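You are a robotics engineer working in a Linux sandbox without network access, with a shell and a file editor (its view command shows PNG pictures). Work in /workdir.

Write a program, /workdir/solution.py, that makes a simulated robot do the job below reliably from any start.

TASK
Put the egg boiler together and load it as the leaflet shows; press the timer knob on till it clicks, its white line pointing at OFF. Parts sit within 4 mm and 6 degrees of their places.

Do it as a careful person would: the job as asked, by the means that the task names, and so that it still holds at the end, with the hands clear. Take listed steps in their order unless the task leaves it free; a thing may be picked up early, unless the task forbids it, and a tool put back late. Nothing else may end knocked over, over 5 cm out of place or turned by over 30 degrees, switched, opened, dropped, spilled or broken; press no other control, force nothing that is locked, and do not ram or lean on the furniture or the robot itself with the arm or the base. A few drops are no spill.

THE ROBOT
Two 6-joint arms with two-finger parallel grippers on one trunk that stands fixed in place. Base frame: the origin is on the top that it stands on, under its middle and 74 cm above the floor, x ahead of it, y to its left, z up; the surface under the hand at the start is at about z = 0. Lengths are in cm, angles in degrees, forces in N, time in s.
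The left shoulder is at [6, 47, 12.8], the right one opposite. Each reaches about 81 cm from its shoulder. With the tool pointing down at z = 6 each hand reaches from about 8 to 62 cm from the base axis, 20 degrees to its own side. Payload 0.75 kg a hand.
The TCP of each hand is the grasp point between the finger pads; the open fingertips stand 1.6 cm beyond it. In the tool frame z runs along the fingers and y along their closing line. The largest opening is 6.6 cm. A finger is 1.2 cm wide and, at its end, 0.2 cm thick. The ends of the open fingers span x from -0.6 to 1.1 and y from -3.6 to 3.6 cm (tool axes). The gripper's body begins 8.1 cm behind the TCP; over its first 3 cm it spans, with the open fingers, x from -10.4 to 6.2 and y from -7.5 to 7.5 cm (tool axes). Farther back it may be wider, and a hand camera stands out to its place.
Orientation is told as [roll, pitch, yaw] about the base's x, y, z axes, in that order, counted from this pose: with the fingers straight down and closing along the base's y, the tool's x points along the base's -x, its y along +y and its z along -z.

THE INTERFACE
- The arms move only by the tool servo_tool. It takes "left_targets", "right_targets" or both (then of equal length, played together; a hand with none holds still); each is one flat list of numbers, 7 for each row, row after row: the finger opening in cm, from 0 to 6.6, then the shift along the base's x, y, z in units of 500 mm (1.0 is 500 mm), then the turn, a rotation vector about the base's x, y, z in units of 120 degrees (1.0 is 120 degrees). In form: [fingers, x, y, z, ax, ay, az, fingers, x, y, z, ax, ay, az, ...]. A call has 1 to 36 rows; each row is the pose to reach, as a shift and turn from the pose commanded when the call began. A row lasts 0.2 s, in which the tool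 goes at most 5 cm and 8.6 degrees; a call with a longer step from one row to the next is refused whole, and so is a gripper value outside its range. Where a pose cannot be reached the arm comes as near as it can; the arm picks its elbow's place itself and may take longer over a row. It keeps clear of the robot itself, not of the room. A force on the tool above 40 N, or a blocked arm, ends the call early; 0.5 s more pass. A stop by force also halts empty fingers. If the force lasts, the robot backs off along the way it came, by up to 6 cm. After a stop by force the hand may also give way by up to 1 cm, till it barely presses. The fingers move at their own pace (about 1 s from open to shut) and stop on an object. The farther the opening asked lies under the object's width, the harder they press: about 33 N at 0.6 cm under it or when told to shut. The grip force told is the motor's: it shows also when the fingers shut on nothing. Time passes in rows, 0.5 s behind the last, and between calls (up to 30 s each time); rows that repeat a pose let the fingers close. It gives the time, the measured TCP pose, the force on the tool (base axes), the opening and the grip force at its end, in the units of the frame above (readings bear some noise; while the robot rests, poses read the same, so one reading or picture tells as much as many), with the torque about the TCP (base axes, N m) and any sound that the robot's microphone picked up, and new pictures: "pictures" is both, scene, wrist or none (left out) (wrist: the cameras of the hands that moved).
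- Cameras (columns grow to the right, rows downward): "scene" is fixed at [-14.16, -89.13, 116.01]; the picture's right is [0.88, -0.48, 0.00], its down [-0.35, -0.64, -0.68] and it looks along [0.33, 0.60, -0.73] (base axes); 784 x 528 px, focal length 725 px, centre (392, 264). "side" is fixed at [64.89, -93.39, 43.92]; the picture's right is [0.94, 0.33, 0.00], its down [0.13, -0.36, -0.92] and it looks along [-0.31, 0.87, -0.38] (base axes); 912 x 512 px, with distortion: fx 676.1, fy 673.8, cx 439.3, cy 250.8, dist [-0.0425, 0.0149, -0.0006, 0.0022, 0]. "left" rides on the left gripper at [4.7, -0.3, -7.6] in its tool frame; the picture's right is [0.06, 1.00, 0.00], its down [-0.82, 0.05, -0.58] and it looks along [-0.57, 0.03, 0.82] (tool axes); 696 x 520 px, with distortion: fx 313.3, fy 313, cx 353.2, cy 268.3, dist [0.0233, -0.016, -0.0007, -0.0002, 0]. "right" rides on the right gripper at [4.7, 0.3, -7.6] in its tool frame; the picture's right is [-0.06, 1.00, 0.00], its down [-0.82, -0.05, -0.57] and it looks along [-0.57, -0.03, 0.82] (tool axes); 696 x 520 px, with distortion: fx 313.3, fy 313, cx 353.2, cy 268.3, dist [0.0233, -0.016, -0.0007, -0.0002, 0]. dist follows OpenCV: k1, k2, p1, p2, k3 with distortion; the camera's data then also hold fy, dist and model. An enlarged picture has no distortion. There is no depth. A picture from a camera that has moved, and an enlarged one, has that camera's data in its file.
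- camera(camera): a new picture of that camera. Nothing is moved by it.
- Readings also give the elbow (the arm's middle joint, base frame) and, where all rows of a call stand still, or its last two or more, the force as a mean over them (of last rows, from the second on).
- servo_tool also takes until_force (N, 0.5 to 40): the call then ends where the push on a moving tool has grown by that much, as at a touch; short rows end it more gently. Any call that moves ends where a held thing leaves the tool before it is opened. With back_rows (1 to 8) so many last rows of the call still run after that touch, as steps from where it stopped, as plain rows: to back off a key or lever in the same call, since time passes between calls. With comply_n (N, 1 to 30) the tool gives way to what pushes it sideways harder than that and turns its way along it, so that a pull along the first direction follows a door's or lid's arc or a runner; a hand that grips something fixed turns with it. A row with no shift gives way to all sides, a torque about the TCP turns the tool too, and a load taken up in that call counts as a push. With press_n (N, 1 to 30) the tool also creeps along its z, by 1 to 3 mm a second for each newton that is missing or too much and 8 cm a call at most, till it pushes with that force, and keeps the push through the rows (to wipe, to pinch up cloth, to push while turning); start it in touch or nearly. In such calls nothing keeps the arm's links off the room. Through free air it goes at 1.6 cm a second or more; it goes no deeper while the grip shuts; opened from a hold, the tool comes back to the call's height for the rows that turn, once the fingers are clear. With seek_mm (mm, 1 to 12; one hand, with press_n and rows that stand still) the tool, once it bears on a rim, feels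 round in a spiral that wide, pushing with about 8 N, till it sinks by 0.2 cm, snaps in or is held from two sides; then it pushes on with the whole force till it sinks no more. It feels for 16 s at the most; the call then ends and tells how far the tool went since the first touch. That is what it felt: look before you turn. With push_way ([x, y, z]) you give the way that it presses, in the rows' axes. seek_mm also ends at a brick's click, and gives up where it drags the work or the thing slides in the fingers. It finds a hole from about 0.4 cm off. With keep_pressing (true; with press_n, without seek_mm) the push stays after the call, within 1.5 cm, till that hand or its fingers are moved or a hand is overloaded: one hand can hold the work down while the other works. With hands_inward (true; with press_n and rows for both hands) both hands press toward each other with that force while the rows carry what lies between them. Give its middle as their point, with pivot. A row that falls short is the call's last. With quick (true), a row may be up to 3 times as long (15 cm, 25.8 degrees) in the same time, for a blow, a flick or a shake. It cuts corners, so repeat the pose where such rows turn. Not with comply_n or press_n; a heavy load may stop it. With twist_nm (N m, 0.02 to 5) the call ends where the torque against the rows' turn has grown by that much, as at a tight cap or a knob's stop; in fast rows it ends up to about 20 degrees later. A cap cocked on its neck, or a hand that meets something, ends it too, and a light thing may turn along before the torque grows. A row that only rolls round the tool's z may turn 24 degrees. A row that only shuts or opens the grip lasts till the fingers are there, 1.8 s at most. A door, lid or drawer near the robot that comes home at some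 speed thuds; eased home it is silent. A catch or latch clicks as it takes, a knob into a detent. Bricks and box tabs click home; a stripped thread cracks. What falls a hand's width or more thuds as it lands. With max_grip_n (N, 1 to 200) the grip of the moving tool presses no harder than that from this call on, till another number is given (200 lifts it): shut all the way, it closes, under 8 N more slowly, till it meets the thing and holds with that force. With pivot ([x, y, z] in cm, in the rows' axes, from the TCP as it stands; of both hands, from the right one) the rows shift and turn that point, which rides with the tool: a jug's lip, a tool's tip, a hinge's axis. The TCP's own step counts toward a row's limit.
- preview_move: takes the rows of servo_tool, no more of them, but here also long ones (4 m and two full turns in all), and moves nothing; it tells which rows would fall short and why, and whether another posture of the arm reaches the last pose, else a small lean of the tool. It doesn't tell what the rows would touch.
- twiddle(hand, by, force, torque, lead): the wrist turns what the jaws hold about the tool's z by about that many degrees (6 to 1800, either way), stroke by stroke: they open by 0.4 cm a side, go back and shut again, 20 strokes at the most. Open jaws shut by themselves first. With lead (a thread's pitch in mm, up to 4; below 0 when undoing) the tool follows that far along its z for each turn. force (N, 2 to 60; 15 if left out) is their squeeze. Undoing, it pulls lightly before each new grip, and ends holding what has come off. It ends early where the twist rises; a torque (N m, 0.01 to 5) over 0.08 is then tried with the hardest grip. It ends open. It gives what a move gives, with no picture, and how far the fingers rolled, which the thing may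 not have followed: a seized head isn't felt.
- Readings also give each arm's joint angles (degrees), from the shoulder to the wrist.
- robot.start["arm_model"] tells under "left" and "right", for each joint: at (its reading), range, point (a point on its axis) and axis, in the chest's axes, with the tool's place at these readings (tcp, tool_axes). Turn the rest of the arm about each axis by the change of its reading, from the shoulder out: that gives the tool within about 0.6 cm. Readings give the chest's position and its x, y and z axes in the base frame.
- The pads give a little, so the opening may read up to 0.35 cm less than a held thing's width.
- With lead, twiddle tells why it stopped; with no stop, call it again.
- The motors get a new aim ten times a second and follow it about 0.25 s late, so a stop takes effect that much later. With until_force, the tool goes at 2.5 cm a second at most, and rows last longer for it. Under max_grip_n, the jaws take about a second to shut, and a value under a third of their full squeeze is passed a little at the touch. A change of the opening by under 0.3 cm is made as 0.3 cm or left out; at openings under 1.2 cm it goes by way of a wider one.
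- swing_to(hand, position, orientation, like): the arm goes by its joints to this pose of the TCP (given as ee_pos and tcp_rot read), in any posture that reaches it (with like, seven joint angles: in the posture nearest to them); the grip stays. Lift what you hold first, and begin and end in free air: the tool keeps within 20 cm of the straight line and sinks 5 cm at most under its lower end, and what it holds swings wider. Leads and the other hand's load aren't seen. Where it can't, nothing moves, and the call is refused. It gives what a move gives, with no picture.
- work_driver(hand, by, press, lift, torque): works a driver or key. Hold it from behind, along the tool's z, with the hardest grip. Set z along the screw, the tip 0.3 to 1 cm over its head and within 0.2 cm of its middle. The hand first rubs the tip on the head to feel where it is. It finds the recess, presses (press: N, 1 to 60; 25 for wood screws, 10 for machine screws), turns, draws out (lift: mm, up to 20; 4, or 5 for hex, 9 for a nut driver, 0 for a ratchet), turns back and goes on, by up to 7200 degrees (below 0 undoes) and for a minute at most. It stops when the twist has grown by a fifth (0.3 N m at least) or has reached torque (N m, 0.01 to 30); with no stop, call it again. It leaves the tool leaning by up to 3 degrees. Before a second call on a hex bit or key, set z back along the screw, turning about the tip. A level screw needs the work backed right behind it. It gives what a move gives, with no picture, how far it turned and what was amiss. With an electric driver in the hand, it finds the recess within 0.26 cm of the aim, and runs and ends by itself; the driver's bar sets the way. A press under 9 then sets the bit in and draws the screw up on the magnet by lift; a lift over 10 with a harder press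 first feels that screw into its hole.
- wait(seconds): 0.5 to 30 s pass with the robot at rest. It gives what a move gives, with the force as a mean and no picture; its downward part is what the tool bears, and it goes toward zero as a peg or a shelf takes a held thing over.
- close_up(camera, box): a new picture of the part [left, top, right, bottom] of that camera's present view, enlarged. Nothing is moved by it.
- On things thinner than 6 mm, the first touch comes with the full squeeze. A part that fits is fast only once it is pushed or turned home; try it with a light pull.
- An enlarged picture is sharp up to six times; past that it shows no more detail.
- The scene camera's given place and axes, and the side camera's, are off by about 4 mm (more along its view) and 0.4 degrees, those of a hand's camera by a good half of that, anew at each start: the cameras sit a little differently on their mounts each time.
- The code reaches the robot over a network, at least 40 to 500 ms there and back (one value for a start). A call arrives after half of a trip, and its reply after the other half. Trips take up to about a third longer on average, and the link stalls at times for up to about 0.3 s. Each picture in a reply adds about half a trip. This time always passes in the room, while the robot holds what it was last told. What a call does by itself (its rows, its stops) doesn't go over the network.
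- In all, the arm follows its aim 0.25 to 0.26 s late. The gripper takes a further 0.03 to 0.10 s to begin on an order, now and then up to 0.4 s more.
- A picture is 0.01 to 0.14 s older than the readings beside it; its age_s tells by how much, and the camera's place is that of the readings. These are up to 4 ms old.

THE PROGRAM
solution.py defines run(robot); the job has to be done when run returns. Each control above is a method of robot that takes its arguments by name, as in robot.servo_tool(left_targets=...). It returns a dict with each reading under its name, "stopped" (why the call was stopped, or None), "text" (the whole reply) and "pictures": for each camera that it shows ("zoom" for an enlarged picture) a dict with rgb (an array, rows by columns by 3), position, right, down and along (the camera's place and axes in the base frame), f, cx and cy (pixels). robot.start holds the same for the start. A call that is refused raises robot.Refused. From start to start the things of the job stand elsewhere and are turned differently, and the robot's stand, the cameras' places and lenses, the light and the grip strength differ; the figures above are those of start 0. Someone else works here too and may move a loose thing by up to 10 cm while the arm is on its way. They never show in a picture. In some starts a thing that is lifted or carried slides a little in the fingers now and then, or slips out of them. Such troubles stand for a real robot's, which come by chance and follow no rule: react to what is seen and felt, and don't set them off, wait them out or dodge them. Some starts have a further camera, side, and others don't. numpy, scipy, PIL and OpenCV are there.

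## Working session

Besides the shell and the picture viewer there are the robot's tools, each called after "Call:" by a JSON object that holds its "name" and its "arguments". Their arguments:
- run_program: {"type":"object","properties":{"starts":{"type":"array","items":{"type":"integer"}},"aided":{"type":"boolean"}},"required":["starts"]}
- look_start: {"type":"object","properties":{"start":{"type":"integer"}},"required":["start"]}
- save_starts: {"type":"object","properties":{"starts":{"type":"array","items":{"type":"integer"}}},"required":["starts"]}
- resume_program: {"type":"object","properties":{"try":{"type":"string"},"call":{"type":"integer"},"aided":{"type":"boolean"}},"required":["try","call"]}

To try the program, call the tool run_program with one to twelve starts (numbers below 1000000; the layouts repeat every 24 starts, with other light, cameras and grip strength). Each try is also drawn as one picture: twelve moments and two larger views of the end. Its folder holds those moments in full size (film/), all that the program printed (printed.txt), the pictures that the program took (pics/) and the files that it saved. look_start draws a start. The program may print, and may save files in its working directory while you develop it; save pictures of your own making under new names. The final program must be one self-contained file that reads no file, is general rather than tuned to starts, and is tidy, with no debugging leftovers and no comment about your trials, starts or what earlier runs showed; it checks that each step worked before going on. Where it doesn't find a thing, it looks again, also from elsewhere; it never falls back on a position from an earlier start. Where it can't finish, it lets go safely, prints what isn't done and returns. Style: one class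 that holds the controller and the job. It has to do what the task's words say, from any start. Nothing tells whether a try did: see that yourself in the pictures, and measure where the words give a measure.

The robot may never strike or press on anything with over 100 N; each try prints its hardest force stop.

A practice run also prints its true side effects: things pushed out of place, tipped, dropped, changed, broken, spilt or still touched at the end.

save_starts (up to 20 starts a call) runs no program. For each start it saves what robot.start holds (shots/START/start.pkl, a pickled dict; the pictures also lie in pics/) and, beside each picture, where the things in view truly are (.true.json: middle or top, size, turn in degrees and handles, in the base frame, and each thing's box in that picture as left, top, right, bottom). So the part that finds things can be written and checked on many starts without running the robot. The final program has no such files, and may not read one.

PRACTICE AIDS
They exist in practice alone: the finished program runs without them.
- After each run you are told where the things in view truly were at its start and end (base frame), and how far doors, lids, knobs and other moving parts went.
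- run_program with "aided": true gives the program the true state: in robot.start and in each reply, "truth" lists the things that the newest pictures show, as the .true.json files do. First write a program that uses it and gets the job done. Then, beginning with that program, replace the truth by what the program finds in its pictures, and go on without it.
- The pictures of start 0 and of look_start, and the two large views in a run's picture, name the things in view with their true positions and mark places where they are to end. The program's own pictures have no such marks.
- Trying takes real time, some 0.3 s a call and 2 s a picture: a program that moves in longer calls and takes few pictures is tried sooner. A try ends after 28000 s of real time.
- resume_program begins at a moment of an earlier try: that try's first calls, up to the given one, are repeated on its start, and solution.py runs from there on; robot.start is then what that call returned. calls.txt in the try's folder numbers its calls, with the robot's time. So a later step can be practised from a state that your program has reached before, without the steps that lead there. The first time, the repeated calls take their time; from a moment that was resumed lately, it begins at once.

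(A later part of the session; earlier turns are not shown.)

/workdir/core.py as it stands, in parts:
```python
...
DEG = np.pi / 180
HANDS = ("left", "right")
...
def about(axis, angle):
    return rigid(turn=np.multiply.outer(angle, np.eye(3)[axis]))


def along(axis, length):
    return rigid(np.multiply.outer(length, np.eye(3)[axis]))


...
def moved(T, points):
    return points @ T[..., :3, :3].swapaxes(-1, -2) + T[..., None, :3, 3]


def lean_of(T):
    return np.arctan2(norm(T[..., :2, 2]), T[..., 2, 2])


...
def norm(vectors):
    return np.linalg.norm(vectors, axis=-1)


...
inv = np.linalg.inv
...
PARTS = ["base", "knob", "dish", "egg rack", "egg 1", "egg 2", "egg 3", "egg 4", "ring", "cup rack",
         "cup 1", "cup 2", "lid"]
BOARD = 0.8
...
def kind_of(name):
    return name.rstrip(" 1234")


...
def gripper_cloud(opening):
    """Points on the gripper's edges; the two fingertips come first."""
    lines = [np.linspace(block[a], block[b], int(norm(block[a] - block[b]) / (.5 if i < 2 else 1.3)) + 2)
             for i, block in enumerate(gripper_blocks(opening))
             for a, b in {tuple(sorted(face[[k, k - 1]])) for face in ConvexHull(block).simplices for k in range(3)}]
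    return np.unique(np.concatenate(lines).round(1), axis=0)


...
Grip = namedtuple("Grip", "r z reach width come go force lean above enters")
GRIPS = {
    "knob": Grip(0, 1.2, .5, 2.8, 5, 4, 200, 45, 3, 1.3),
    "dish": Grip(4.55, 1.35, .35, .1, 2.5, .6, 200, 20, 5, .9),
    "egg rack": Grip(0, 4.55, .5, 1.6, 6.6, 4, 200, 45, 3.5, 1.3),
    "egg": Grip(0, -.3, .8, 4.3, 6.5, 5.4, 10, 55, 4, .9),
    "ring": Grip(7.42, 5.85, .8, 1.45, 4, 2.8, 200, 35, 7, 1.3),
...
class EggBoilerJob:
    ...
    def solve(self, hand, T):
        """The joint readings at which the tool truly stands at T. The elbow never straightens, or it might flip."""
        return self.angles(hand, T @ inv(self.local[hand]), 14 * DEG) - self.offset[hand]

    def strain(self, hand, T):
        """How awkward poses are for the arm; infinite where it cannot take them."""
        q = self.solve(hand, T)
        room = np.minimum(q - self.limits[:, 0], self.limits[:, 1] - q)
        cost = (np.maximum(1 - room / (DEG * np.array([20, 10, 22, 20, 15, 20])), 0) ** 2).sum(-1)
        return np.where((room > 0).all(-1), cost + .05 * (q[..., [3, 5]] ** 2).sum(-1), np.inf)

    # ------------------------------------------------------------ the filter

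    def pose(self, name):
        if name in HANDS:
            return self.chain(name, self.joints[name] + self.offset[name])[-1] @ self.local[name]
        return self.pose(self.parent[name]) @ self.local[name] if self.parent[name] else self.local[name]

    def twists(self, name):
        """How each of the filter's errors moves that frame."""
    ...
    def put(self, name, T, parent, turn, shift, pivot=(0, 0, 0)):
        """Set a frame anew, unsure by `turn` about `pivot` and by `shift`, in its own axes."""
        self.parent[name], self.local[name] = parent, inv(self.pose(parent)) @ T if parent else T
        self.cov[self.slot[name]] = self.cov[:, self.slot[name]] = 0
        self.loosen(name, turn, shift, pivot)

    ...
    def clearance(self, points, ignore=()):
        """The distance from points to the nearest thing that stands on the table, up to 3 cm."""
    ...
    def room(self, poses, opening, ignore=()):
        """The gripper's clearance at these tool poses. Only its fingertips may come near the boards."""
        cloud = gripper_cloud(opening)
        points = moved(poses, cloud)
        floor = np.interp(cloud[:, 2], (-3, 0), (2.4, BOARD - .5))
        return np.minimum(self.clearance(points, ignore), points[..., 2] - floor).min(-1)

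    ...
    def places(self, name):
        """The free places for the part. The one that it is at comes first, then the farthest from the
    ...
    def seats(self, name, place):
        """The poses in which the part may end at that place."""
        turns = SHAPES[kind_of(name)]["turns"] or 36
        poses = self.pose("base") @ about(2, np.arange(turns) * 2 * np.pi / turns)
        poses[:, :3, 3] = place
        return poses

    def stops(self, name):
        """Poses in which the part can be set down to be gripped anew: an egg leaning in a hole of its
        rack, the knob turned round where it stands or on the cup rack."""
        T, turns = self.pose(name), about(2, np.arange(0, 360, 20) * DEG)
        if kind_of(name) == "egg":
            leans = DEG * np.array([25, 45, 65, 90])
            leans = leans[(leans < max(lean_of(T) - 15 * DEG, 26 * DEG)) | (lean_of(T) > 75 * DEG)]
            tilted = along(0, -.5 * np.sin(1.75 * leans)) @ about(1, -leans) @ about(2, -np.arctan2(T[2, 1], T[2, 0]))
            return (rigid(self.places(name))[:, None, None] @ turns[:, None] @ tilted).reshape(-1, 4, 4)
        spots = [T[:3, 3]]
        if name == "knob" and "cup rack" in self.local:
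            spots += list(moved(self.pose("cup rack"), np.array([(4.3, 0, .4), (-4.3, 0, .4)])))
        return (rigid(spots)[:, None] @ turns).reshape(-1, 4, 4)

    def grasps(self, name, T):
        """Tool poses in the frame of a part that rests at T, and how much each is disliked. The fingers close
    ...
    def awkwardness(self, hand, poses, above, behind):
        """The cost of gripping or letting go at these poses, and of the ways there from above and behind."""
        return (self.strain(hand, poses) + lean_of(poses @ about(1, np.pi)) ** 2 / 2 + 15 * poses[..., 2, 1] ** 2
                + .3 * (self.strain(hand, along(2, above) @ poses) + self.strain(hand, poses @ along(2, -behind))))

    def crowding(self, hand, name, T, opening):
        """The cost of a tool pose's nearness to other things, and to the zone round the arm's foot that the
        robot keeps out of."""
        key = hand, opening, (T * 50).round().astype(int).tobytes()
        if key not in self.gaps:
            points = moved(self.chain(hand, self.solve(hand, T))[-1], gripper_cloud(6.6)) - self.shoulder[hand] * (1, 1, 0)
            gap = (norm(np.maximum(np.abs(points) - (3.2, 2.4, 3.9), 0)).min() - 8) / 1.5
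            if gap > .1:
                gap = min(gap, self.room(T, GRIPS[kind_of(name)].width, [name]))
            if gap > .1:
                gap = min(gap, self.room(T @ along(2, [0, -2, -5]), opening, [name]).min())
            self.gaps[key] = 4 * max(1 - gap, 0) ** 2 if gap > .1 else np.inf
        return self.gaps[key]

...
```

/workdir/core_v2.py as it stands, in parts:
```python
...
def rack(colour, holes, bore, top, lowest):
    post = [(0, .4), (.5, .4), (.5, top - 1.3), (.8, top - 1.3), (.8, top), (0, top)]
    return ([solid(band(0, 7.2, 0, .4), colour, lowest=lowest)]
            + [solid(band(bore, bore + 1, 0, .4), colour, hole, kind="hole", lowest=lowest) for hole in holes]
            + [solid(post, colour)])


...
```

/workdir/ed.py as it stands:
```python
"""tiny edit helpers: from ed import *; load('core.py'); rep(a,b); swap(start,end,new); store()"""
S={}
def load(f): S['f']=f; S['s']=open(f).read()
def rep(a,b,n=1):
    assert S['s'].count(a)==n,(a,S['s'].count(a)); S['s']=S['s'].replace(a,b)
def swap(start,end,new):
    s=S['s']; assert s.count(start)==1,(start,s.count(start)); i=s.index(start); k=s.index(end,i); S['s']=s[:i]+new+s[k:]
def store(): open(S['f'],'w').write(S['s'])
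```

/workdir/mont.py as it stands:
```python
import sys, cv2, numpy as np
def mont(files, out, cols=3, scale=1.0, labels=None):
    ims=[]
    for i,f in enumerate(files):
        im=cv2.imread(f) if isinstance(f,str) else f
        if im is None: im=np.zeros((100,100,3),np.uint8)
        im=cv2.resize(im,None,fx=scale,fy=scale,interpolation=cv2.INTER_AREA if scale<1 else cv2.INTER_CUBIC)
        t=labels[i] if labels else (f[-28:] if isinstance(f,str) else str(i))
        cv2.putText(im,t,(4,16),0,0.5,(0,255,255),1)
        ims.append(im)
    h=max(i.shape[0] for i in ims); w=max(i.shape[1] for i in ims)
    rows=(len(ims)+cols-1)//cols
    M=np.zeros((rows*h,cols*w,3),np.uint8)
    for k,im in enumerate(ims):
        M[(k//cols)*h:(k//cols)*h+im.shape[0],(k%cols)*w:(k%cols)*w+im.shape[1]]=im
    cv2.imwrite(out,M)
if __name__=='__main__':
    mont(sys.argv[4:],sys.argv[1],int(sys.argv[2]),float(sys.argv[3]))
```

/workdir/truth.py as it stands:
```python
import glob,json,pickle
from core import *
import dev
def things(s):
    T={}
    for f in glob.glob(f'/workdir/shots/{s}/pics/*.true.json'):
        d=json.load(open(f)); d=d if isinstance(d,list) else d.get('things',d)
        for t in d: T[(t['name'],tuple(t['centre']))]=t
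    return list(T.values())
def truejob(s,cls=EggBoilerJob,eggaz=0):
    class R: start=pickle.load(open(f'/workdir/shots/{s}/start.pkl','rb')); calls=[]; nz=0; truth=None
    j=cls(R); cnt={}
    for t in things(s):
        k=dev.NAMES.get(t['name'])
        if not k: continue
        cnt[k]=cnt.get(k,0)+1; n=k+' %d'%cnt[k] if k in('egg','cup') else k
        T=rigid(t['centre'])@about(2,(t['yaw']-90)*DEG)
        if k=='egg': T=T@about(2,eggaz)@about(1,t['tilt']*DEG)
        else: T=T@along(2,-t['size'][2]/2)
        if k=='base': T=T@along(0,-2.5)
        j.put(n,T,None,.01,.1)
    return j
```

```bash
cd /workdir; cat > /tmp/t.py <<'E'
import sys; sys.path.insert(0,'/workdir')
from truth import *
np.set_printoptions(suppress=True,precision=2,linewidth=170)
for s in range(24):
    for t in things(s):
        if 'leaflet' in t['name']: print(s,t['centre'],t['size'],t['yaw'],t['tilt'])
def diag(s,name,pre=(),which='pick',hands=HANDS):
    j=truejob(s)
    for n in pre: j.put(n,j.seats(n,j.places(n)[0])[0],None,.01,.1); j.done.add(n)
    T=j.pose(name); grasps,dis=j.grasps(name,T); seats=j.seats(name,j.places(name)[0])[:1]; grip=GRIPS[kind_of(name)]
    print('==',s,name,T[:3,3],seats[0][:3,3])
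    for h in hands:
        P=T@grasps if which=='pick' else seats[0]@grasps; c=j.awkwardness(h,P,3,6); o=[]
        for i in np.nonzero(np.isfinite(c))[0]:
            op=grip.come if which=='pick' else grip.go
            Ps=P[i]@along(2,[0,-2,-5]); pts=moved(Ps,gripper_cloud(op))
            g0=j.clearance(pts,PARTS).min(); g1=j.clearance(pts,[name]); k=np.unravel_index(g1.argmin(),g1.shape)
            fl=j.room(Ps,op,PARTS).min()
            o.append((min(g1.min(),fl),c[i],g0,fl,g1.min(),np.degrees(lean_of(P[i]@about(1,np.pi))),np.degrees(np.arctan2(P[i][1,1],P[i][0,1])),k[0],*gripper_cloud(op)[k[1]]))
        o.sort(key=lambda x:-x[0]); print(h); print(np.array(o[:6]))
diag(1,'knob'); diag(23,'knob',which='place'); diag(7,'dish',['knob'],'place',['right'])
E
OMP_NUM_THREADS=1 python3 /tmp/t.py
```

```text
0 [66.6, -1.6, 13.3] [42.0, 19.3, 26.5] -90.0 0
2 [67.5, 0.6, 13.3] [42.0, 19.3, 26.5] -91.0 0
3 [66.5, 5.2, 13.3] [42.0, 19.3, 26.5] -90.0 0
4 [66.7, -4.5, 13.3] [42.0, 19.3, 26.5] -88.0 0
5 [66.1, 4.6, 13.3] [42.0, 19.3, 26.5] -92.0 0
9 [66.9, -7.2, 13.3] [42.0, 19.3, 26.5] -88.0 0
11 [66.3, 1.8, 13.3] [42.0, 19.3, 26.5] -88.0 0
12 [65.7, 0.6, 13.3] [42.0, 19.3, 26.5] -89.0 0
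15 [66.6, 0.7, 13.3] [42.0, 19.3, 26.5] -89.0 0
17 [66.6, 1.4, 13.3] [42.0, 19.3, 26.5] -89.0 0
18 [67.5, 1.0, 13.3] [42.0, 19.3, 26.5] -90.0 0
19 [65.5, 0.0, 13.3] [42.0, 19.3, 26.5] -90.0 0
20 [66.8, 2.1, 13.3] [42.0, 19.3, 26.5] -90.0 0
21 [66.9, -4.5, 13.3] [42.0, 19.3, 26.5] -92.0 0
22 [66.0, -1.0, 13.3] [42.0, 19.3, 26.5] -88.0 0
23 [66.5, -1.6, 13.3] [42.0, 19.3, 26.5] -88.0 0
== 1 knob [51.3  3.4  0. ] [28.63 -0.    3.05]
left
[[ -0.04   1.42  -0.04  -0.04  -0.04  34.38 -18.     0.     3.1    5.4   -3.3 ]
 [ -0.08   0.44   0.17   0.16  -0.08  39.53  -8.     0.    -2.    -5.4   -3.  ]
 [ -0.28   0.55  -0.12  -0.12  -0.28  45.    -8.     0.     6.2   -1.2   -7.8 ]
 [ -0.3    0.49   0.43   0.23  -0.3   34.37 172.     0.     2.3    5.4   -2.6 ]
 [ -0.35   0.51   0.01  -0.35  -0.33  39.53 172.     0.    -9.7    2.8   -9.2 ]
 [ -0.36   1.03  -0.36  -0.36  -0.36  39.53 -18.     0.     2.3    7.5   -7.2 ]]
right
[[ -0.7    1.13   2.97   0.23  -0.7   34.37 -78.     0.    -2.4    4.8   -5.1 ]
 [ -0.7    1.22   2.61   0.24  -0.7   29.53 -68.     0.    -2.6   -4.2   -4.3 ]
 [ -0.7    1.19   2.32   0.24  -0.7   29.53 -58.     1.    -1.6   -2.9   -2.1 ]
 [ -0.7    1.23   3.     0.18  -0.7   34.38 102.     0.     2.7    3.    -5.6 ]
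 [ -0.7    0.42   2.67   0.18  -0.7   34.38 112.     1.     2.3    3.    -2.6 ]
 [ -0.71   0.53   3.     0.16  -0.71  39.53 102.     0.     3.1    3.    -4.6 ]]
== 23 knob [ 50.  -11.8   0.8] [46.96  1.49  3.05]
left
[[  0.05   0.9    1.26   1.25   0.05  45.   152.     0.   -10.8    1.7   -9.2 ]
 [  0.05   1.04   3.     3.     0.05  16.88  92.     0.     3.1   -2.5   -3.3 ]
 [ -0.08   1.     3.     3.    -0.08  16.87 -88.     0.    -1.7   -2.4   -2.2 ]
 [ -0.08   0.47   3.     3.    -0.08  20.78  92.     0.     2.2   -2.5   -2.5 ]
 [ -0.1    1.04   2.09   2.09  -0.1   39.53 152.     0.     1.4    3.6   -0.9 ]
 [ -0.12   1.16   3.     3.    -0.12  13.28 -98.     0.    -2.     3.    -3.  ]]
right
[[ -0.28   0.94   2.31   1.25  -0.28  45.    22.     0.     1.5   -3.8   -1.3 ]
 [ -0.28   1.26   3.     2.7   -0.28  39.53  22.     0.     1.4   -3.6   -0.9 ]
 [ -0.3    1.13   3.     3.    -0.3   25.    92.     0.     2.2   -2.5   -2.5 ]
 [ -0.32   0.39   3.     3.    -0.32  25.   102.     0.     2.2    2.4   -2.5 ]
 [ -0.33   0.52   3.     3.    -0.33  29.53  92.     0.     2.8   -3.3   -3.1 ]
 [ -0.35   0.59   3.     3.    -0.35  34.37  12.     0.     1.3   -3.1   -0.1 ]]
== 7 dish [ 27.4 -31.3   0.8] [42.8   5.13  4.  ]
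right
[[   0.15    0.77    3.      3.      0.15   15.28   93.      0.      1.4    -1.9    -0.9 ]
 [   0.15    0.61    3.      3.      0.15   15.28  103.      0.      1.4    -1.9    -0.9 ]
 [   0.15    0.63    3.      3.      0.15   15.28  113.      0.      1.4    -1.9    -0.9 ]
 [   0.15    0.83    3.      3.      0.15   15.28  123.      0.      1.4    -1.9    -0.9 ]
 [   0.15    0.68    3.      3.      0.15   15.28  173.      0.      1.4     1.9    -0.9 ]
 [   0.15    0.6     3.      3.      0.15   15.28 -177.      0.      1.4     1.9    -0.9 ]]
```

```bash
cd /workdir; python3 mont.py view/a.png 2 1 shots/1/pics/*scene.png shots/23/pics/*scene.png; ls shots/1/pics
```

```text
000_left.json
000_left.png
000_left.true.json
000_right.json
000_right.png
000_right.true.json
000_scene.json
000_scene.png
000_scene.true.json
000_side.json
000_side.png
000_side.true.json
```

View /workdir/view/a.png

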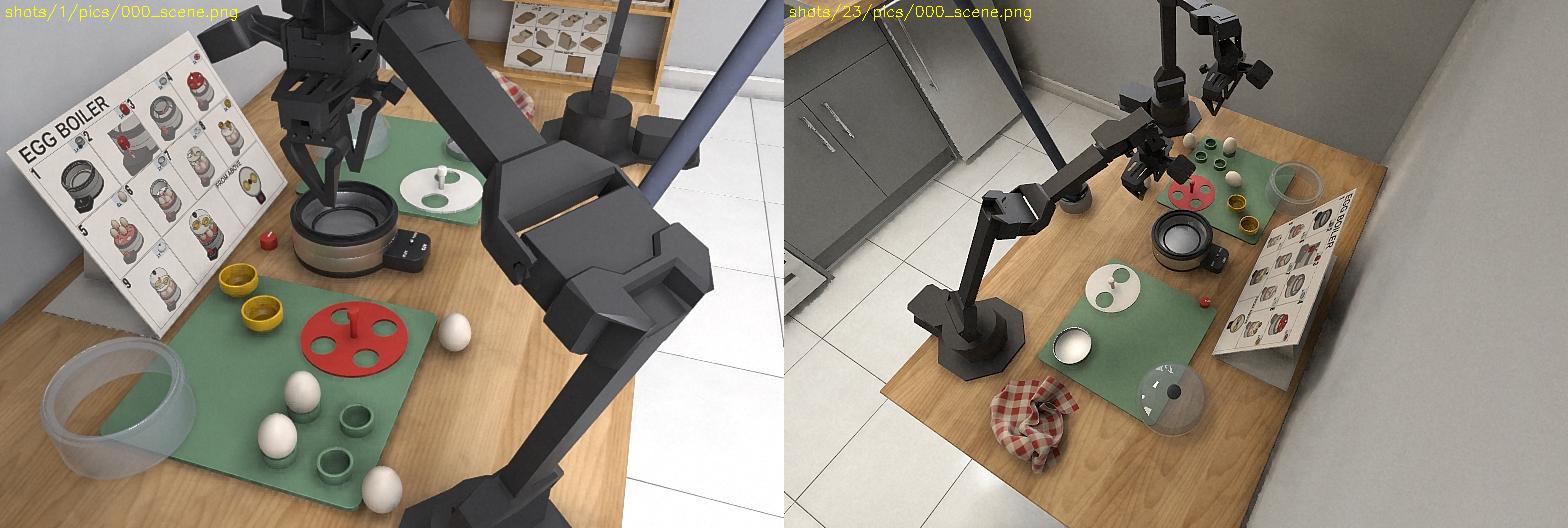

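```bash
cd /workdir; cat > /tmp/e.py <<'E'
from ed import *
load('core.py')
swap('    def strain(self, hand, T):','    # ------------------------------------------------------------ the filter','''    def strain(self, hand, T, roughly=False):
        """How awkward poses are for the arm; infinite where it cannot take them. Those that it needs to
        take only roughly may lie beyond its reach."""
        q = self.solve(hand, T)
        room = np.minimum(q - self.limits[:, 0], self.limits[:, 1] - q)
        cost = (np.maximum(1 - room / (DEG * np.array([20, 10, 22, 20, 15, 20])), 0) ** 2).sum(-1)
        allowed = (room > 0) | roughly & (np.arange(6) == 2) & (q < np.pi / 2)
        return np.where(allowed.all(-1), cost + .05 * (q[..., [3, 5]] ** 2).sum(-1), np.inf)

''')
rep('''        return (self.strain(hand, poses) + lean_of(poses @ about(1, np.pi)) ** 2 / 2 + 15 * poses[..., 2, 1] ** 2
                + .3 * (self.strain(hand, along(2, above) @ poses) + self.strain(hand, poses @ along(2, -behind))))
''','''        ways = sum(self.strain(hand, way, True) for way in (along(2, above) @ poses, poses @ along(2, -behind)))
        return self.strain(hand, poses) + .3 * ways + lean_of(poses @ about(1, np.pi)) ** 2 / 2 + 15 * poses[..., 2, 1] ** 2
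''')
rep('"knob": Grip(0, 1.2, .5, 2.8, 5, 4, 200, 45, 3, 1.3)','"knob": Grip(0, 1.2, .5, 2.8, 4, 3.7, 200, 45, 3, 1.3)')
store()
E
python3 /tmp/e.py; export OMP_NUM_THREADS=1; (timeout 500 python3 t2.py 0 1 7 12 14 15 > /tmp/a1.txt &) ; timeout 500 python3 t2.py 0 23 17 18 20 22 > /tmp/a2.txt; sleep 5; cat /tmp/a1.txt /tmp/a2.txt
```

```text
0 1 knob l 4.9 40>40 STOP0 r 1.1 0>0 | dish r 1.8 0>0 (6s) | egg rack l 0.1 17>17 | egg 1 l 1.5 21>21 | egg 2 l 1.2 21>21 | egg 4 l 0.9 16>16 | egg 3 l 0.4 0>0 | ring l 0.1 13>13 | cup rack r 0.2 19>19 | cup 1 l 2.5 25>25 | cup 2 l 1.7 7>7 | lid r 0.3 31>31
0 7 knob r 0.9 10>10 | dish r 3.6 15>15 | egg rack l 0.0 10>10 | egg 1 l 1.0 16>16 | egg 2 l 1.0 16>16 | egg 3 l 0.7 9>9 | egg 4 l 0.4 0>0 | ring l 0.0 8>8 | cup rack l 0.3 28>28 | cup 1 l 2.3 21>21 | cup 2 l 1.5 4>4 | lid r 0.8 42>42
0 12 knob r 0.6 0>0 | dish r 1.8 0>0 (6s) | egg rack l 0.1 13>13 | egg 1 l 1.4 21>21 | egg 2 l 1.2 21>21 | egg 3 l 0.7 9>9 | egg 4 l 0.4 0>0 | ring l 0.1 10>10 | cup rack r 0.1 19>19 | cup 1 l 2.4 21>21 | cup 2 l 1.5 4>4 | lid r 0.3 25>25
0 14 knob r 0.6 0>0 | dish r 1.8 0>0 (5s) | egg rack l 0.1 13>13 | egg 3 l 0.9 16>16 | egg 1 l 1.0 16>16 | egg 2 l 0.8 5>5 | egg 4 l 0.4 0>0 | ring l 0.0 8>8 | cup rack r 0.2 23>23 | cup 1 l 2.3 21>21 | cup 2 l 1.5 4>4 | lid r 0.3 31>31
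0 15 knob r 0.6 0>0 | dish r 1.8 0>0 (5s) | egg rack l 0.1 17>17 | egg 2 l 1.2 21>21 | egg 3 l 1.2 21>21 | egg 4 l 0.9 12>12 | egg 1 l 1.2 16>16 | ring l 0.1 13>13 | cup rack r 0.1 19>19 | cup 1 l 2.5 25>25 | cup 2 l 1.7 7>7 | lid r 0.3 31>31
0 23 knob NONE | dish r 1.8 0>0 (5s) | egg rack l 0.0 10>10 | egg 4 l 1.9 42>53 | egg 1 l 1.0 12>12 | egg 2 l 0.5 2>2 | egg 3 l 0.4 0>0 | ring l 0.0 5>5 | cup rack r 0.1 19>19 | cup 1 l 2.1 17>17 | cup 2 l 1.3 0>0 | lid r 0.3 25>25
0 17 knob r 2.8 34>34 | dish r 1.7 0>0 (6s) | egg rack l 0.0 7>7 | egg 1 l 4.1 12>12 sk0.9 (26s) STOP89 l 2.7 31>59 | egg 2 l 0.8 12>12 | egg 3 l 0.7 5>5 | egg 4 l 0.4 0>0 | ring l 0.0 5>5 | cup rack r 0.1 15>15 | cup 1 l 2.1 17>17 | cup 2 l 1.3 0>0 | lid r 0.2 21>21
0 18 knob r 0.8 0>0 | dish r 1.8 0>0 (5s) | egg rack l 0.1 17>17 | egg 1 l 1.5 36>36 | egg 2 l 1.4 36>36 | egg 3 l 1.0 16>16 | egg 4 l 0.5 5>5 | ring l 0.1 16>16 | cup rack r 0.4 19>19 | cup 1 l 2.7 25>25 | cup 2 l 1.9 13>13 | lid r 0.3 25>25
0 20 knob r 0.7 2>2 | dish r 1.8 0>0 (5s) | egg rack l 0.1 17>17 | egg 1 l 1.6 25>25 | egg 2 l 1.3 25>25 | egg 3 l 0.9 16>16 | egg 4 l 0.5 2>2 | ring l 0.1 13>13 | cup rack r 0.4 19>19 | cup 1 l 2.5 25>25 | cup 2 l 1.8 10>10 | lid r 0.3 31>31
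0 22 knob r 0.6 0>0 | dish r 1.7 0>0 (7s) | egg rack l 0.2 25>25 | egg 3 r 0.6 5>5 | egg 1 l 2.0 36>36 | egg 2 l 1.3 21>21 | egg 4 l 0.7 12>12 | ring l 0.2 23>23 | cup rack r 0.0 11>11 | cup 1 l 3.2 34>34 | cup 2 l 2.2 17>17 | lid r 0.1 21>21
```

```bash
cd /workdir; cat > /tmp/e.py <<'E'
from ed import *
load('core.py')
rep('''        if name == "knob" and "cup rack" in self.local:
            spots += list(moved(self.pose("cup rack"), np.array([(4.3, 0, .4), (-4.3, 0, .4)])))
''','''        if name == "knob":
            front = self.pose("base")[:3, 3] + [(-18, 0, 0), (-18, 4, 0), (-18, -4, 0)]
            spots += list(front[self.clearance(front + (0, 0, 1.5), [name]) > 2.5])
''')
rep('the knob turned round where it stands or on the cup rack."""','the knob turned round where it stands or before the base, where both hands reach it."""')
store()
E
python3 /tmp/e.py; export OMP_NUM_THREADS=1; (timeout 500 python3 t2.py 0 1 6 16 > /tmp/a1.txt &) ; timeout 500 python3 t2.py 0 23 9 4 > /tmp/a2.txt; sleep 15; cat /tmp/a1.txt /tmp/a2.txt
```

```text
0 1 knob l 6.6 40>40 (9s) STOP0 r 2.0 0>0 (4s) | dish r 1.8 0>0 (6s) | egg rack l 0.1 17>17 | egg 1 l 1.5 21>21 | egg 2 l 1.2 21>21 | egg 4 l 0.9 16>16 | egg 3 l 0.4 0>0 | ring l 0.1 13>13 | cup rack r 0.2 19>19 | cup 1 l 2.5 25>25 | cup 2 l 1.7 7>7 | lid r 0.3 31>31
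0 6 knob r 1.0 4>4 | dish r 3.1 13>13 (3s) | egg rack l 0.0 10>10 | egg 1 l 2.6 31>56 | egg 2 l 1.0 16>16 | egg 3 l 0.6 5>5 | egg 4 l 0.4 0>0 | ring l 0.0 8>8 | cup rack l 0.3 28>28 | cup 1 l 2.2 17>17 | cup 2 l 1.4 2>2 | lid r 0.8 42>42
0 16 knob r 2.8 7>7 | dish r 1.7 0>0 (7s) | egg rack l 0.2 21>21 | egg 2 l 1.3 31>43 | egg 1 l 1.6 31>31 | egg 3 l 1.2 21>21 | egg 4 l 0.6 9>9 | ring l 0.2 19>19 | cup rack r 0.1 11>11 | cup 1 l 2.9 30>30 | cup 2 l 2.1 17>17 | lid r 0.2 21>21
0 23 knob NONE | dish r 1.8 0>0 (6s) | egg rack l 0.0 10>10 | egg 4 l 1.9 42>53 | egg 1 l 1.0 12>12 | egg 2 l 0.5 2>2 | egg 3 l 0.4 0>0 | ring l 0.0 5>5 | cup rack r 0.1 19>19 | cup 1 l 2.1 17>17 | cup 2 l 1.3 0>0 | lid r 0.3 25>25
0 9 knob r 0.7 0>0 | dish r 1.7 0>0 (6s) | egg rack l 0.2 25>25 | egg 2 l 1.6 36>53 | egg 1 l 1.9 36>36 | egg 3 l 1.3 25>25 | egg 4 l 0.7 12>12 | ring l 0.2 23>23 | cup rack r 0.1 15>15 | cup 1 l 3.2 34>34 | cup 2 l 2.3 21>21 | lid r 0.2 21>21
0 4 knob r 0.8 0>0 | dish r 1.8 0>0 (6s) | egg rack l 0.1 13>13 | egg 3 l 1.9 36>39 | egg 1 l 1.3 25>25 | egg 2 l 0.8 12>12 | egg 4 l 0.4 0>0 | ring l 0.1 10>10 | cup rack r 0.1 19>19 | cup 1 l 2.5 25>25 | cup 2 l 1.6 7>7 | lid r 0.2 25>25
```

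```bash
cd /workdir; cat > /tmp/t.py <<'E'
import sys; sys.path.insert(0,'/workdir')
from truth import *
np.set_printoptions(suppress=True,precision=2,linewidth=170)
def diag(s,name,pre=(),which='pick',hands=HANDS):
    j=truejob(s)
    for n in pre: j.put(n,j.seats(n,j.places(n)[0])[0],None,.01,.1); j.done.add(n)
    T=j.pose(name); grasps,dis=j.grasps(name,T); seats=j.seats(name,j.places(name)[0])[:1]; grip=GRIPS[kind_of(name)]
    print('==',s,name,T[:3,3],seats[0][:3,3],j.pose('base')[:3,3])
    for h in hands:
        P=T@grasps if which=='pick' else seats[0]@grasps; c=j.awkwardness(h,P,3,4); o=[]
        for i in np.nonzero(np.isfinite(c))[0]:
            op=grip.come if which=='pick' else grip.go
            if which=='place': op=grip.width
            Ps=P[i]@along(2,[0,-2,-5]); pts=moved(Ps,gripper_cloud(op))
            g0=j.clearance(pts,PARTS).min(); g1=j.clearance(pts,[name]); k=np.unravel_index(g1.argmin(),g1.shape)
            fl=j.room(Ps,op,PARTS).min()
            o.append((min(g1.min(),fl),c[i],g0,fl,g1.min(),np.degrees(lean_of(P[i]@about(1,np.pi))),np.degrees(np.arctan2(P[i][1,1],P[i][0,1])),k[0],*gripper_cloud(op)[k[1]],*moved(inv(j.pose('base')),pts[k][None])[0]))
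        o.sort(key=lambda x:-x[0]); print(h); print(np.array(o[:8]))
diag(23,'knob',which='place');diag(17,'knob',which='place')
E
OMP_NUM_THREADS=1 python3 /tmp/t.py
```

```text
== 23 knob [ 50.  -11.8   0.8] [46.96  1.49  3.05] [36.1   1.11  0.  ]
left
[[  0.33   0.96   3.     3.     0.33  45.   -28.     0.    -1.1   -3.1   -1.1    8.45   2.01   6.83]
 [  0.32   1.01   2.09   2.09   0.32  39.53 152.     0.     1.6    3.5   -1.7    8.25   2.46   7.21]
 [  0.17   1.25   2.93   2.93   0.17  34.37 152.     0.     1.5    3.2   -1.3    8.3    1.95   6.88]
 [  0.17   1.08   3.     3.     0.17  39.53 -28.     0.    -1.1   -3.1   -1.1    8.33   1.79   6.87]
 [  0.05   0.88   1.26   1.25   0.05  45.   152.     0.   -10.8    1.7   -9.2   16.98  13.99   3.65]
 [  0.05   0.56   3.     1.25   0.05  45.   162.     0.   -10.8   -0.6   -9.2   16.62  14.05   3.65]
 [  0.05   2.17   3.     3.     0.05  10.   -98.     0.    -1.5    1.8   -1.7    8.28  -1.37   6.69]
 [  0.03   1.65   3.     3.     0.03  29.53 152.     0.     1.5    3.2   -1.3    8.19   1.76   6.91]]
right
[[   0.05    0.95    2.31    1.25    0.05   45.     22.      0.      1.5    -3.2    -1.3     8.17   -1.93    6.76]
 [  -0.1     1.01    3.      3.     -0.1    45.   -158.      0.     -1.1     3.1    -1.1     8.14   -1.56    6.83]
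 [  -0.12    1.26    3.      2.7    -0.12   39.53   22.      0.      1.5    -3.2    -1.3     8.08   -1.7     6.83]
 [  -0.15    1.93    3.      3.     -0.15   34.37   22.      0.      1.5    -3.2    -1.3     8.     -1.48    6.88]
 [  -0.15    1.37    3.      3.     -0.15   39.53 -158.      0.     -1.1     3.1    -1.1     8.05   -1.33    6.87]
 [  -0.23    1.72    3.      3.     -0.23   16.88  112.      0.      2.1     1.8    -2.1     7.81    0.8     6.8 ]
 [  -0.23    2.23    3.      3.     -0.23   34.38 -158.      0.     -1.      2.9    -0.7     8.11   -0.9     6.5 ]
 [  -0.28    0.59    3.      1.25   -0.28   45.     12.      0.      1.5    -3.2    -1.3     7.87   -1.43    6.76]]
== 17 knob [ 51.  -19.4   0.8] [44.11 -1.22  3.05] [33.32  0.1   0.  ]
left
[[   0.1     1.87    3.      3.      0.1    13.28   83.      0.      3.1    -1.9    -3.3     7.18   -1.9     7.9 ]
 [   0.05    0.6     3.      1.25    0.05   45.    153.      0.    -10.8     1.7    -9.2    14.46   14.83    3.65]
 [   0.05    2.19    3.      3.      0.05   10.   -107.      0.     -1.5     1.8    -1.7     8.28   -1.37    6.69]
 [  -0.03    1.58    3.      3.     -0.03   13.28  -97.      0.     -1.7    -1.8    -2.2     8.12    1.8     6.99]
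 [  -0.05    0.81    3.      3.     -0.05   16.88   83.      0.      3.1    -3.1    -3.3     6.96   -3.1     7.66]
 [  -0.08    1.13    3.      3.     -0.08   13.28   73.      0.      2.1    -1.8    -2.1     8.16   -1.35    6.96]
 [  -0.1     0.33    3.      3.     -0.1    20.78   83.      0.      2.8    -2.7    -3.1     7.09   -2.7     7.31]
 [  -0.1     0.63    3.      3.     -0.1    45.    -27.      0.     -1.1    -3.1    -1.1     8.14    1.56    6.83]]
right
[[   0.47    0.61    2.73    1.25    0.47   45.     33.      0.     -0.1    -1.6     1.6     9.62   -1.      3.58]
 [   0.47    0.6     3.      2.7     0.47   39.53   33.      0.     -0.1    -1.6     1.6     9.66   -1.05    3.58]
 [   0.47    0.64    3.      3.      0.47   34.37   33.      0.     -0.1    -1.6     1.6     9.7    -1.1     3.58]
 [   0.46    0.54    3.      1.25    0.46   45.     23.      0.      1.4    -2.8    -0.5     8.64   -1.74    6.12]
 [   0.45    0.75    3.      3.      0.45   29.53   33.      0.      1.4    -2.8    -0.5     8.64   -1.7     6.16]
 [   0.43    0.65    3.      3.      0.43   39.53 -147.      0.      0.9    -1.6     1.6    12.16    0.95    3.51]
 [   0.4     0.69    3.      3.      0.4    34.38 -147.      0.     -1.1     3.1    -1.1     8.52   -2.03    6.88]
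 [   0.4     0.68    3.      3.      0.4    45.   -147.      0.      0.9    -1.6     1.6    12.12    1.      3.51]]
```

```bash
cd /workdir; cat > /tmp/e.py <<'E'
from ed import *
load('core.py')
rep('floor = np.interp(cloud[:, 2], (-3, 0), (2.4, BOARD - .5))','floor = np.interp(cloud[:, 2], (-3, 0, 1.6), (2.4, .3, -.5))')
swap('            gap = (norm(np.maximum(np.abs(points) - (3.2','        return self.gaps[key]','''            gap = (norm(np.maximum(np.abs(points) - (3.2, 2.4, 3.9), 0)).min() - 8.3) / 1.3
            if gap > -.1:
                gap = min(gap, self.room(T, GRIPS[kind_of(name)].width, [name]))
            if gap > -.1:
                gap = min(gap, self.room(T @ along(2, [0, -2, -5]), opening, [name]).min())
            self.gaps[key] = 4 * max(1 - gap, 0) ** 2 + 15 * max(.1 - gap, 0) if gap > -.1 else np.inf
''')
rep('"knob": Grip(0, 1.2, .5, 2.8, 4, 3.7, 200, 45, 3, 1.3)','"knob": Grip(0, 1.2, .5, 2.8, 4, 3.5, 200, 45, 3, 1.3)')
store()
E
python3 /tmp/e.py; export OMP_NUM_THREADS=1; (timeout 500 python3 t2.py 0 1 17 16 > /tmp/a1.txt &) ; timeout 500 python3 t2.py 0 23 9 4 > /tmp/a2.txt; sleep 25; cat /tmp/a1.txt /tmp/a2.txt
```

```text
0 1 knob l 4.3 30>30 (3s) STOP0 r 0.7 0>0 | dish r 1.8 0>0 (6s) | egg rack l 0.1 17>17 | egg 1 l 1.5 21>21 | egg 2 l 1.2 21>21 | egg 4 l 0.9 16>16 | egg 3 l 0.4 0>0 | ring l 0.1 13>13 | cup rack r 0.2 19>19 | cup 1 l 2.5 25>25 | cup 2 l 1.7 7>7 | lid r 0.3 31>31
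0 17 knob r 2.6 34>34 | dish r 1.7 0>0 (6s) | egg rack l 0.0 7>7 | egg 1 l 4.1 12>12 sk0.9 (24s) STOP89 l 2.7 31>59 | egg 2 l 0.8 12>12 | egg 3 l 0.7 5>5 | egg 4 l 0.4 0>0 | ring l 0.0 5>5 | cup rack r 0.1 15>15 | cup 1 l 2.1 17>17 | cup 2 l 1.3 0>0 | lid r 0.2 21>21
0 23 knob r 0.0 4>4 (3s) STOP0 l 6.6 10>10 | dish r 1.8 0>0 (6s) | egg rack l 0.0 10>10 | egg 4 l 1.9 42>53 | egg 1 l 1.0 12>12 | egg 2 l 0.5 2>2 | egg 3 l 0.4 0>0 | ring l 0.0 5>5 | cup rack r 0.1 19>19 | cup 1 l 2.1 17>17 | cup 2 l 1.3 0>0 | lid r 0.3 25>25
0 9 knob r 0.7 0>0 | dish r 1.7 0>0 (6s) | egg rack l 0.2 25>25 | egg 2 l 1.6 36>53 | egg 1 l 1.9 36>36 | egg 3 l 1.3 25>25 | egg 4 l 0.7 12>12 | ring l 0.2 23>23 | cup rack r 0.1 15>15 | cup 1 l 3.2 34>34 | cup 2 l 2.3 21>21 | lid r 0.2 21>21
0 4 knob r 0.8 0>0 | dish r 1.8 0>0 (5s) | egg rack l 0.1 13>13 | egg 3 l 2.3 36>39 | egg 1 l 1.3 25>25 | egg 2 l 0.8 12>12 | egg 4 l 0.4 0>0 | ring l 0.1 10>10 | cup rack r 0.1 19>19 | cup 1 l 2.5 25>25 | cup 2 l 1.6 7>7 | lid r 0.2 25>25
```

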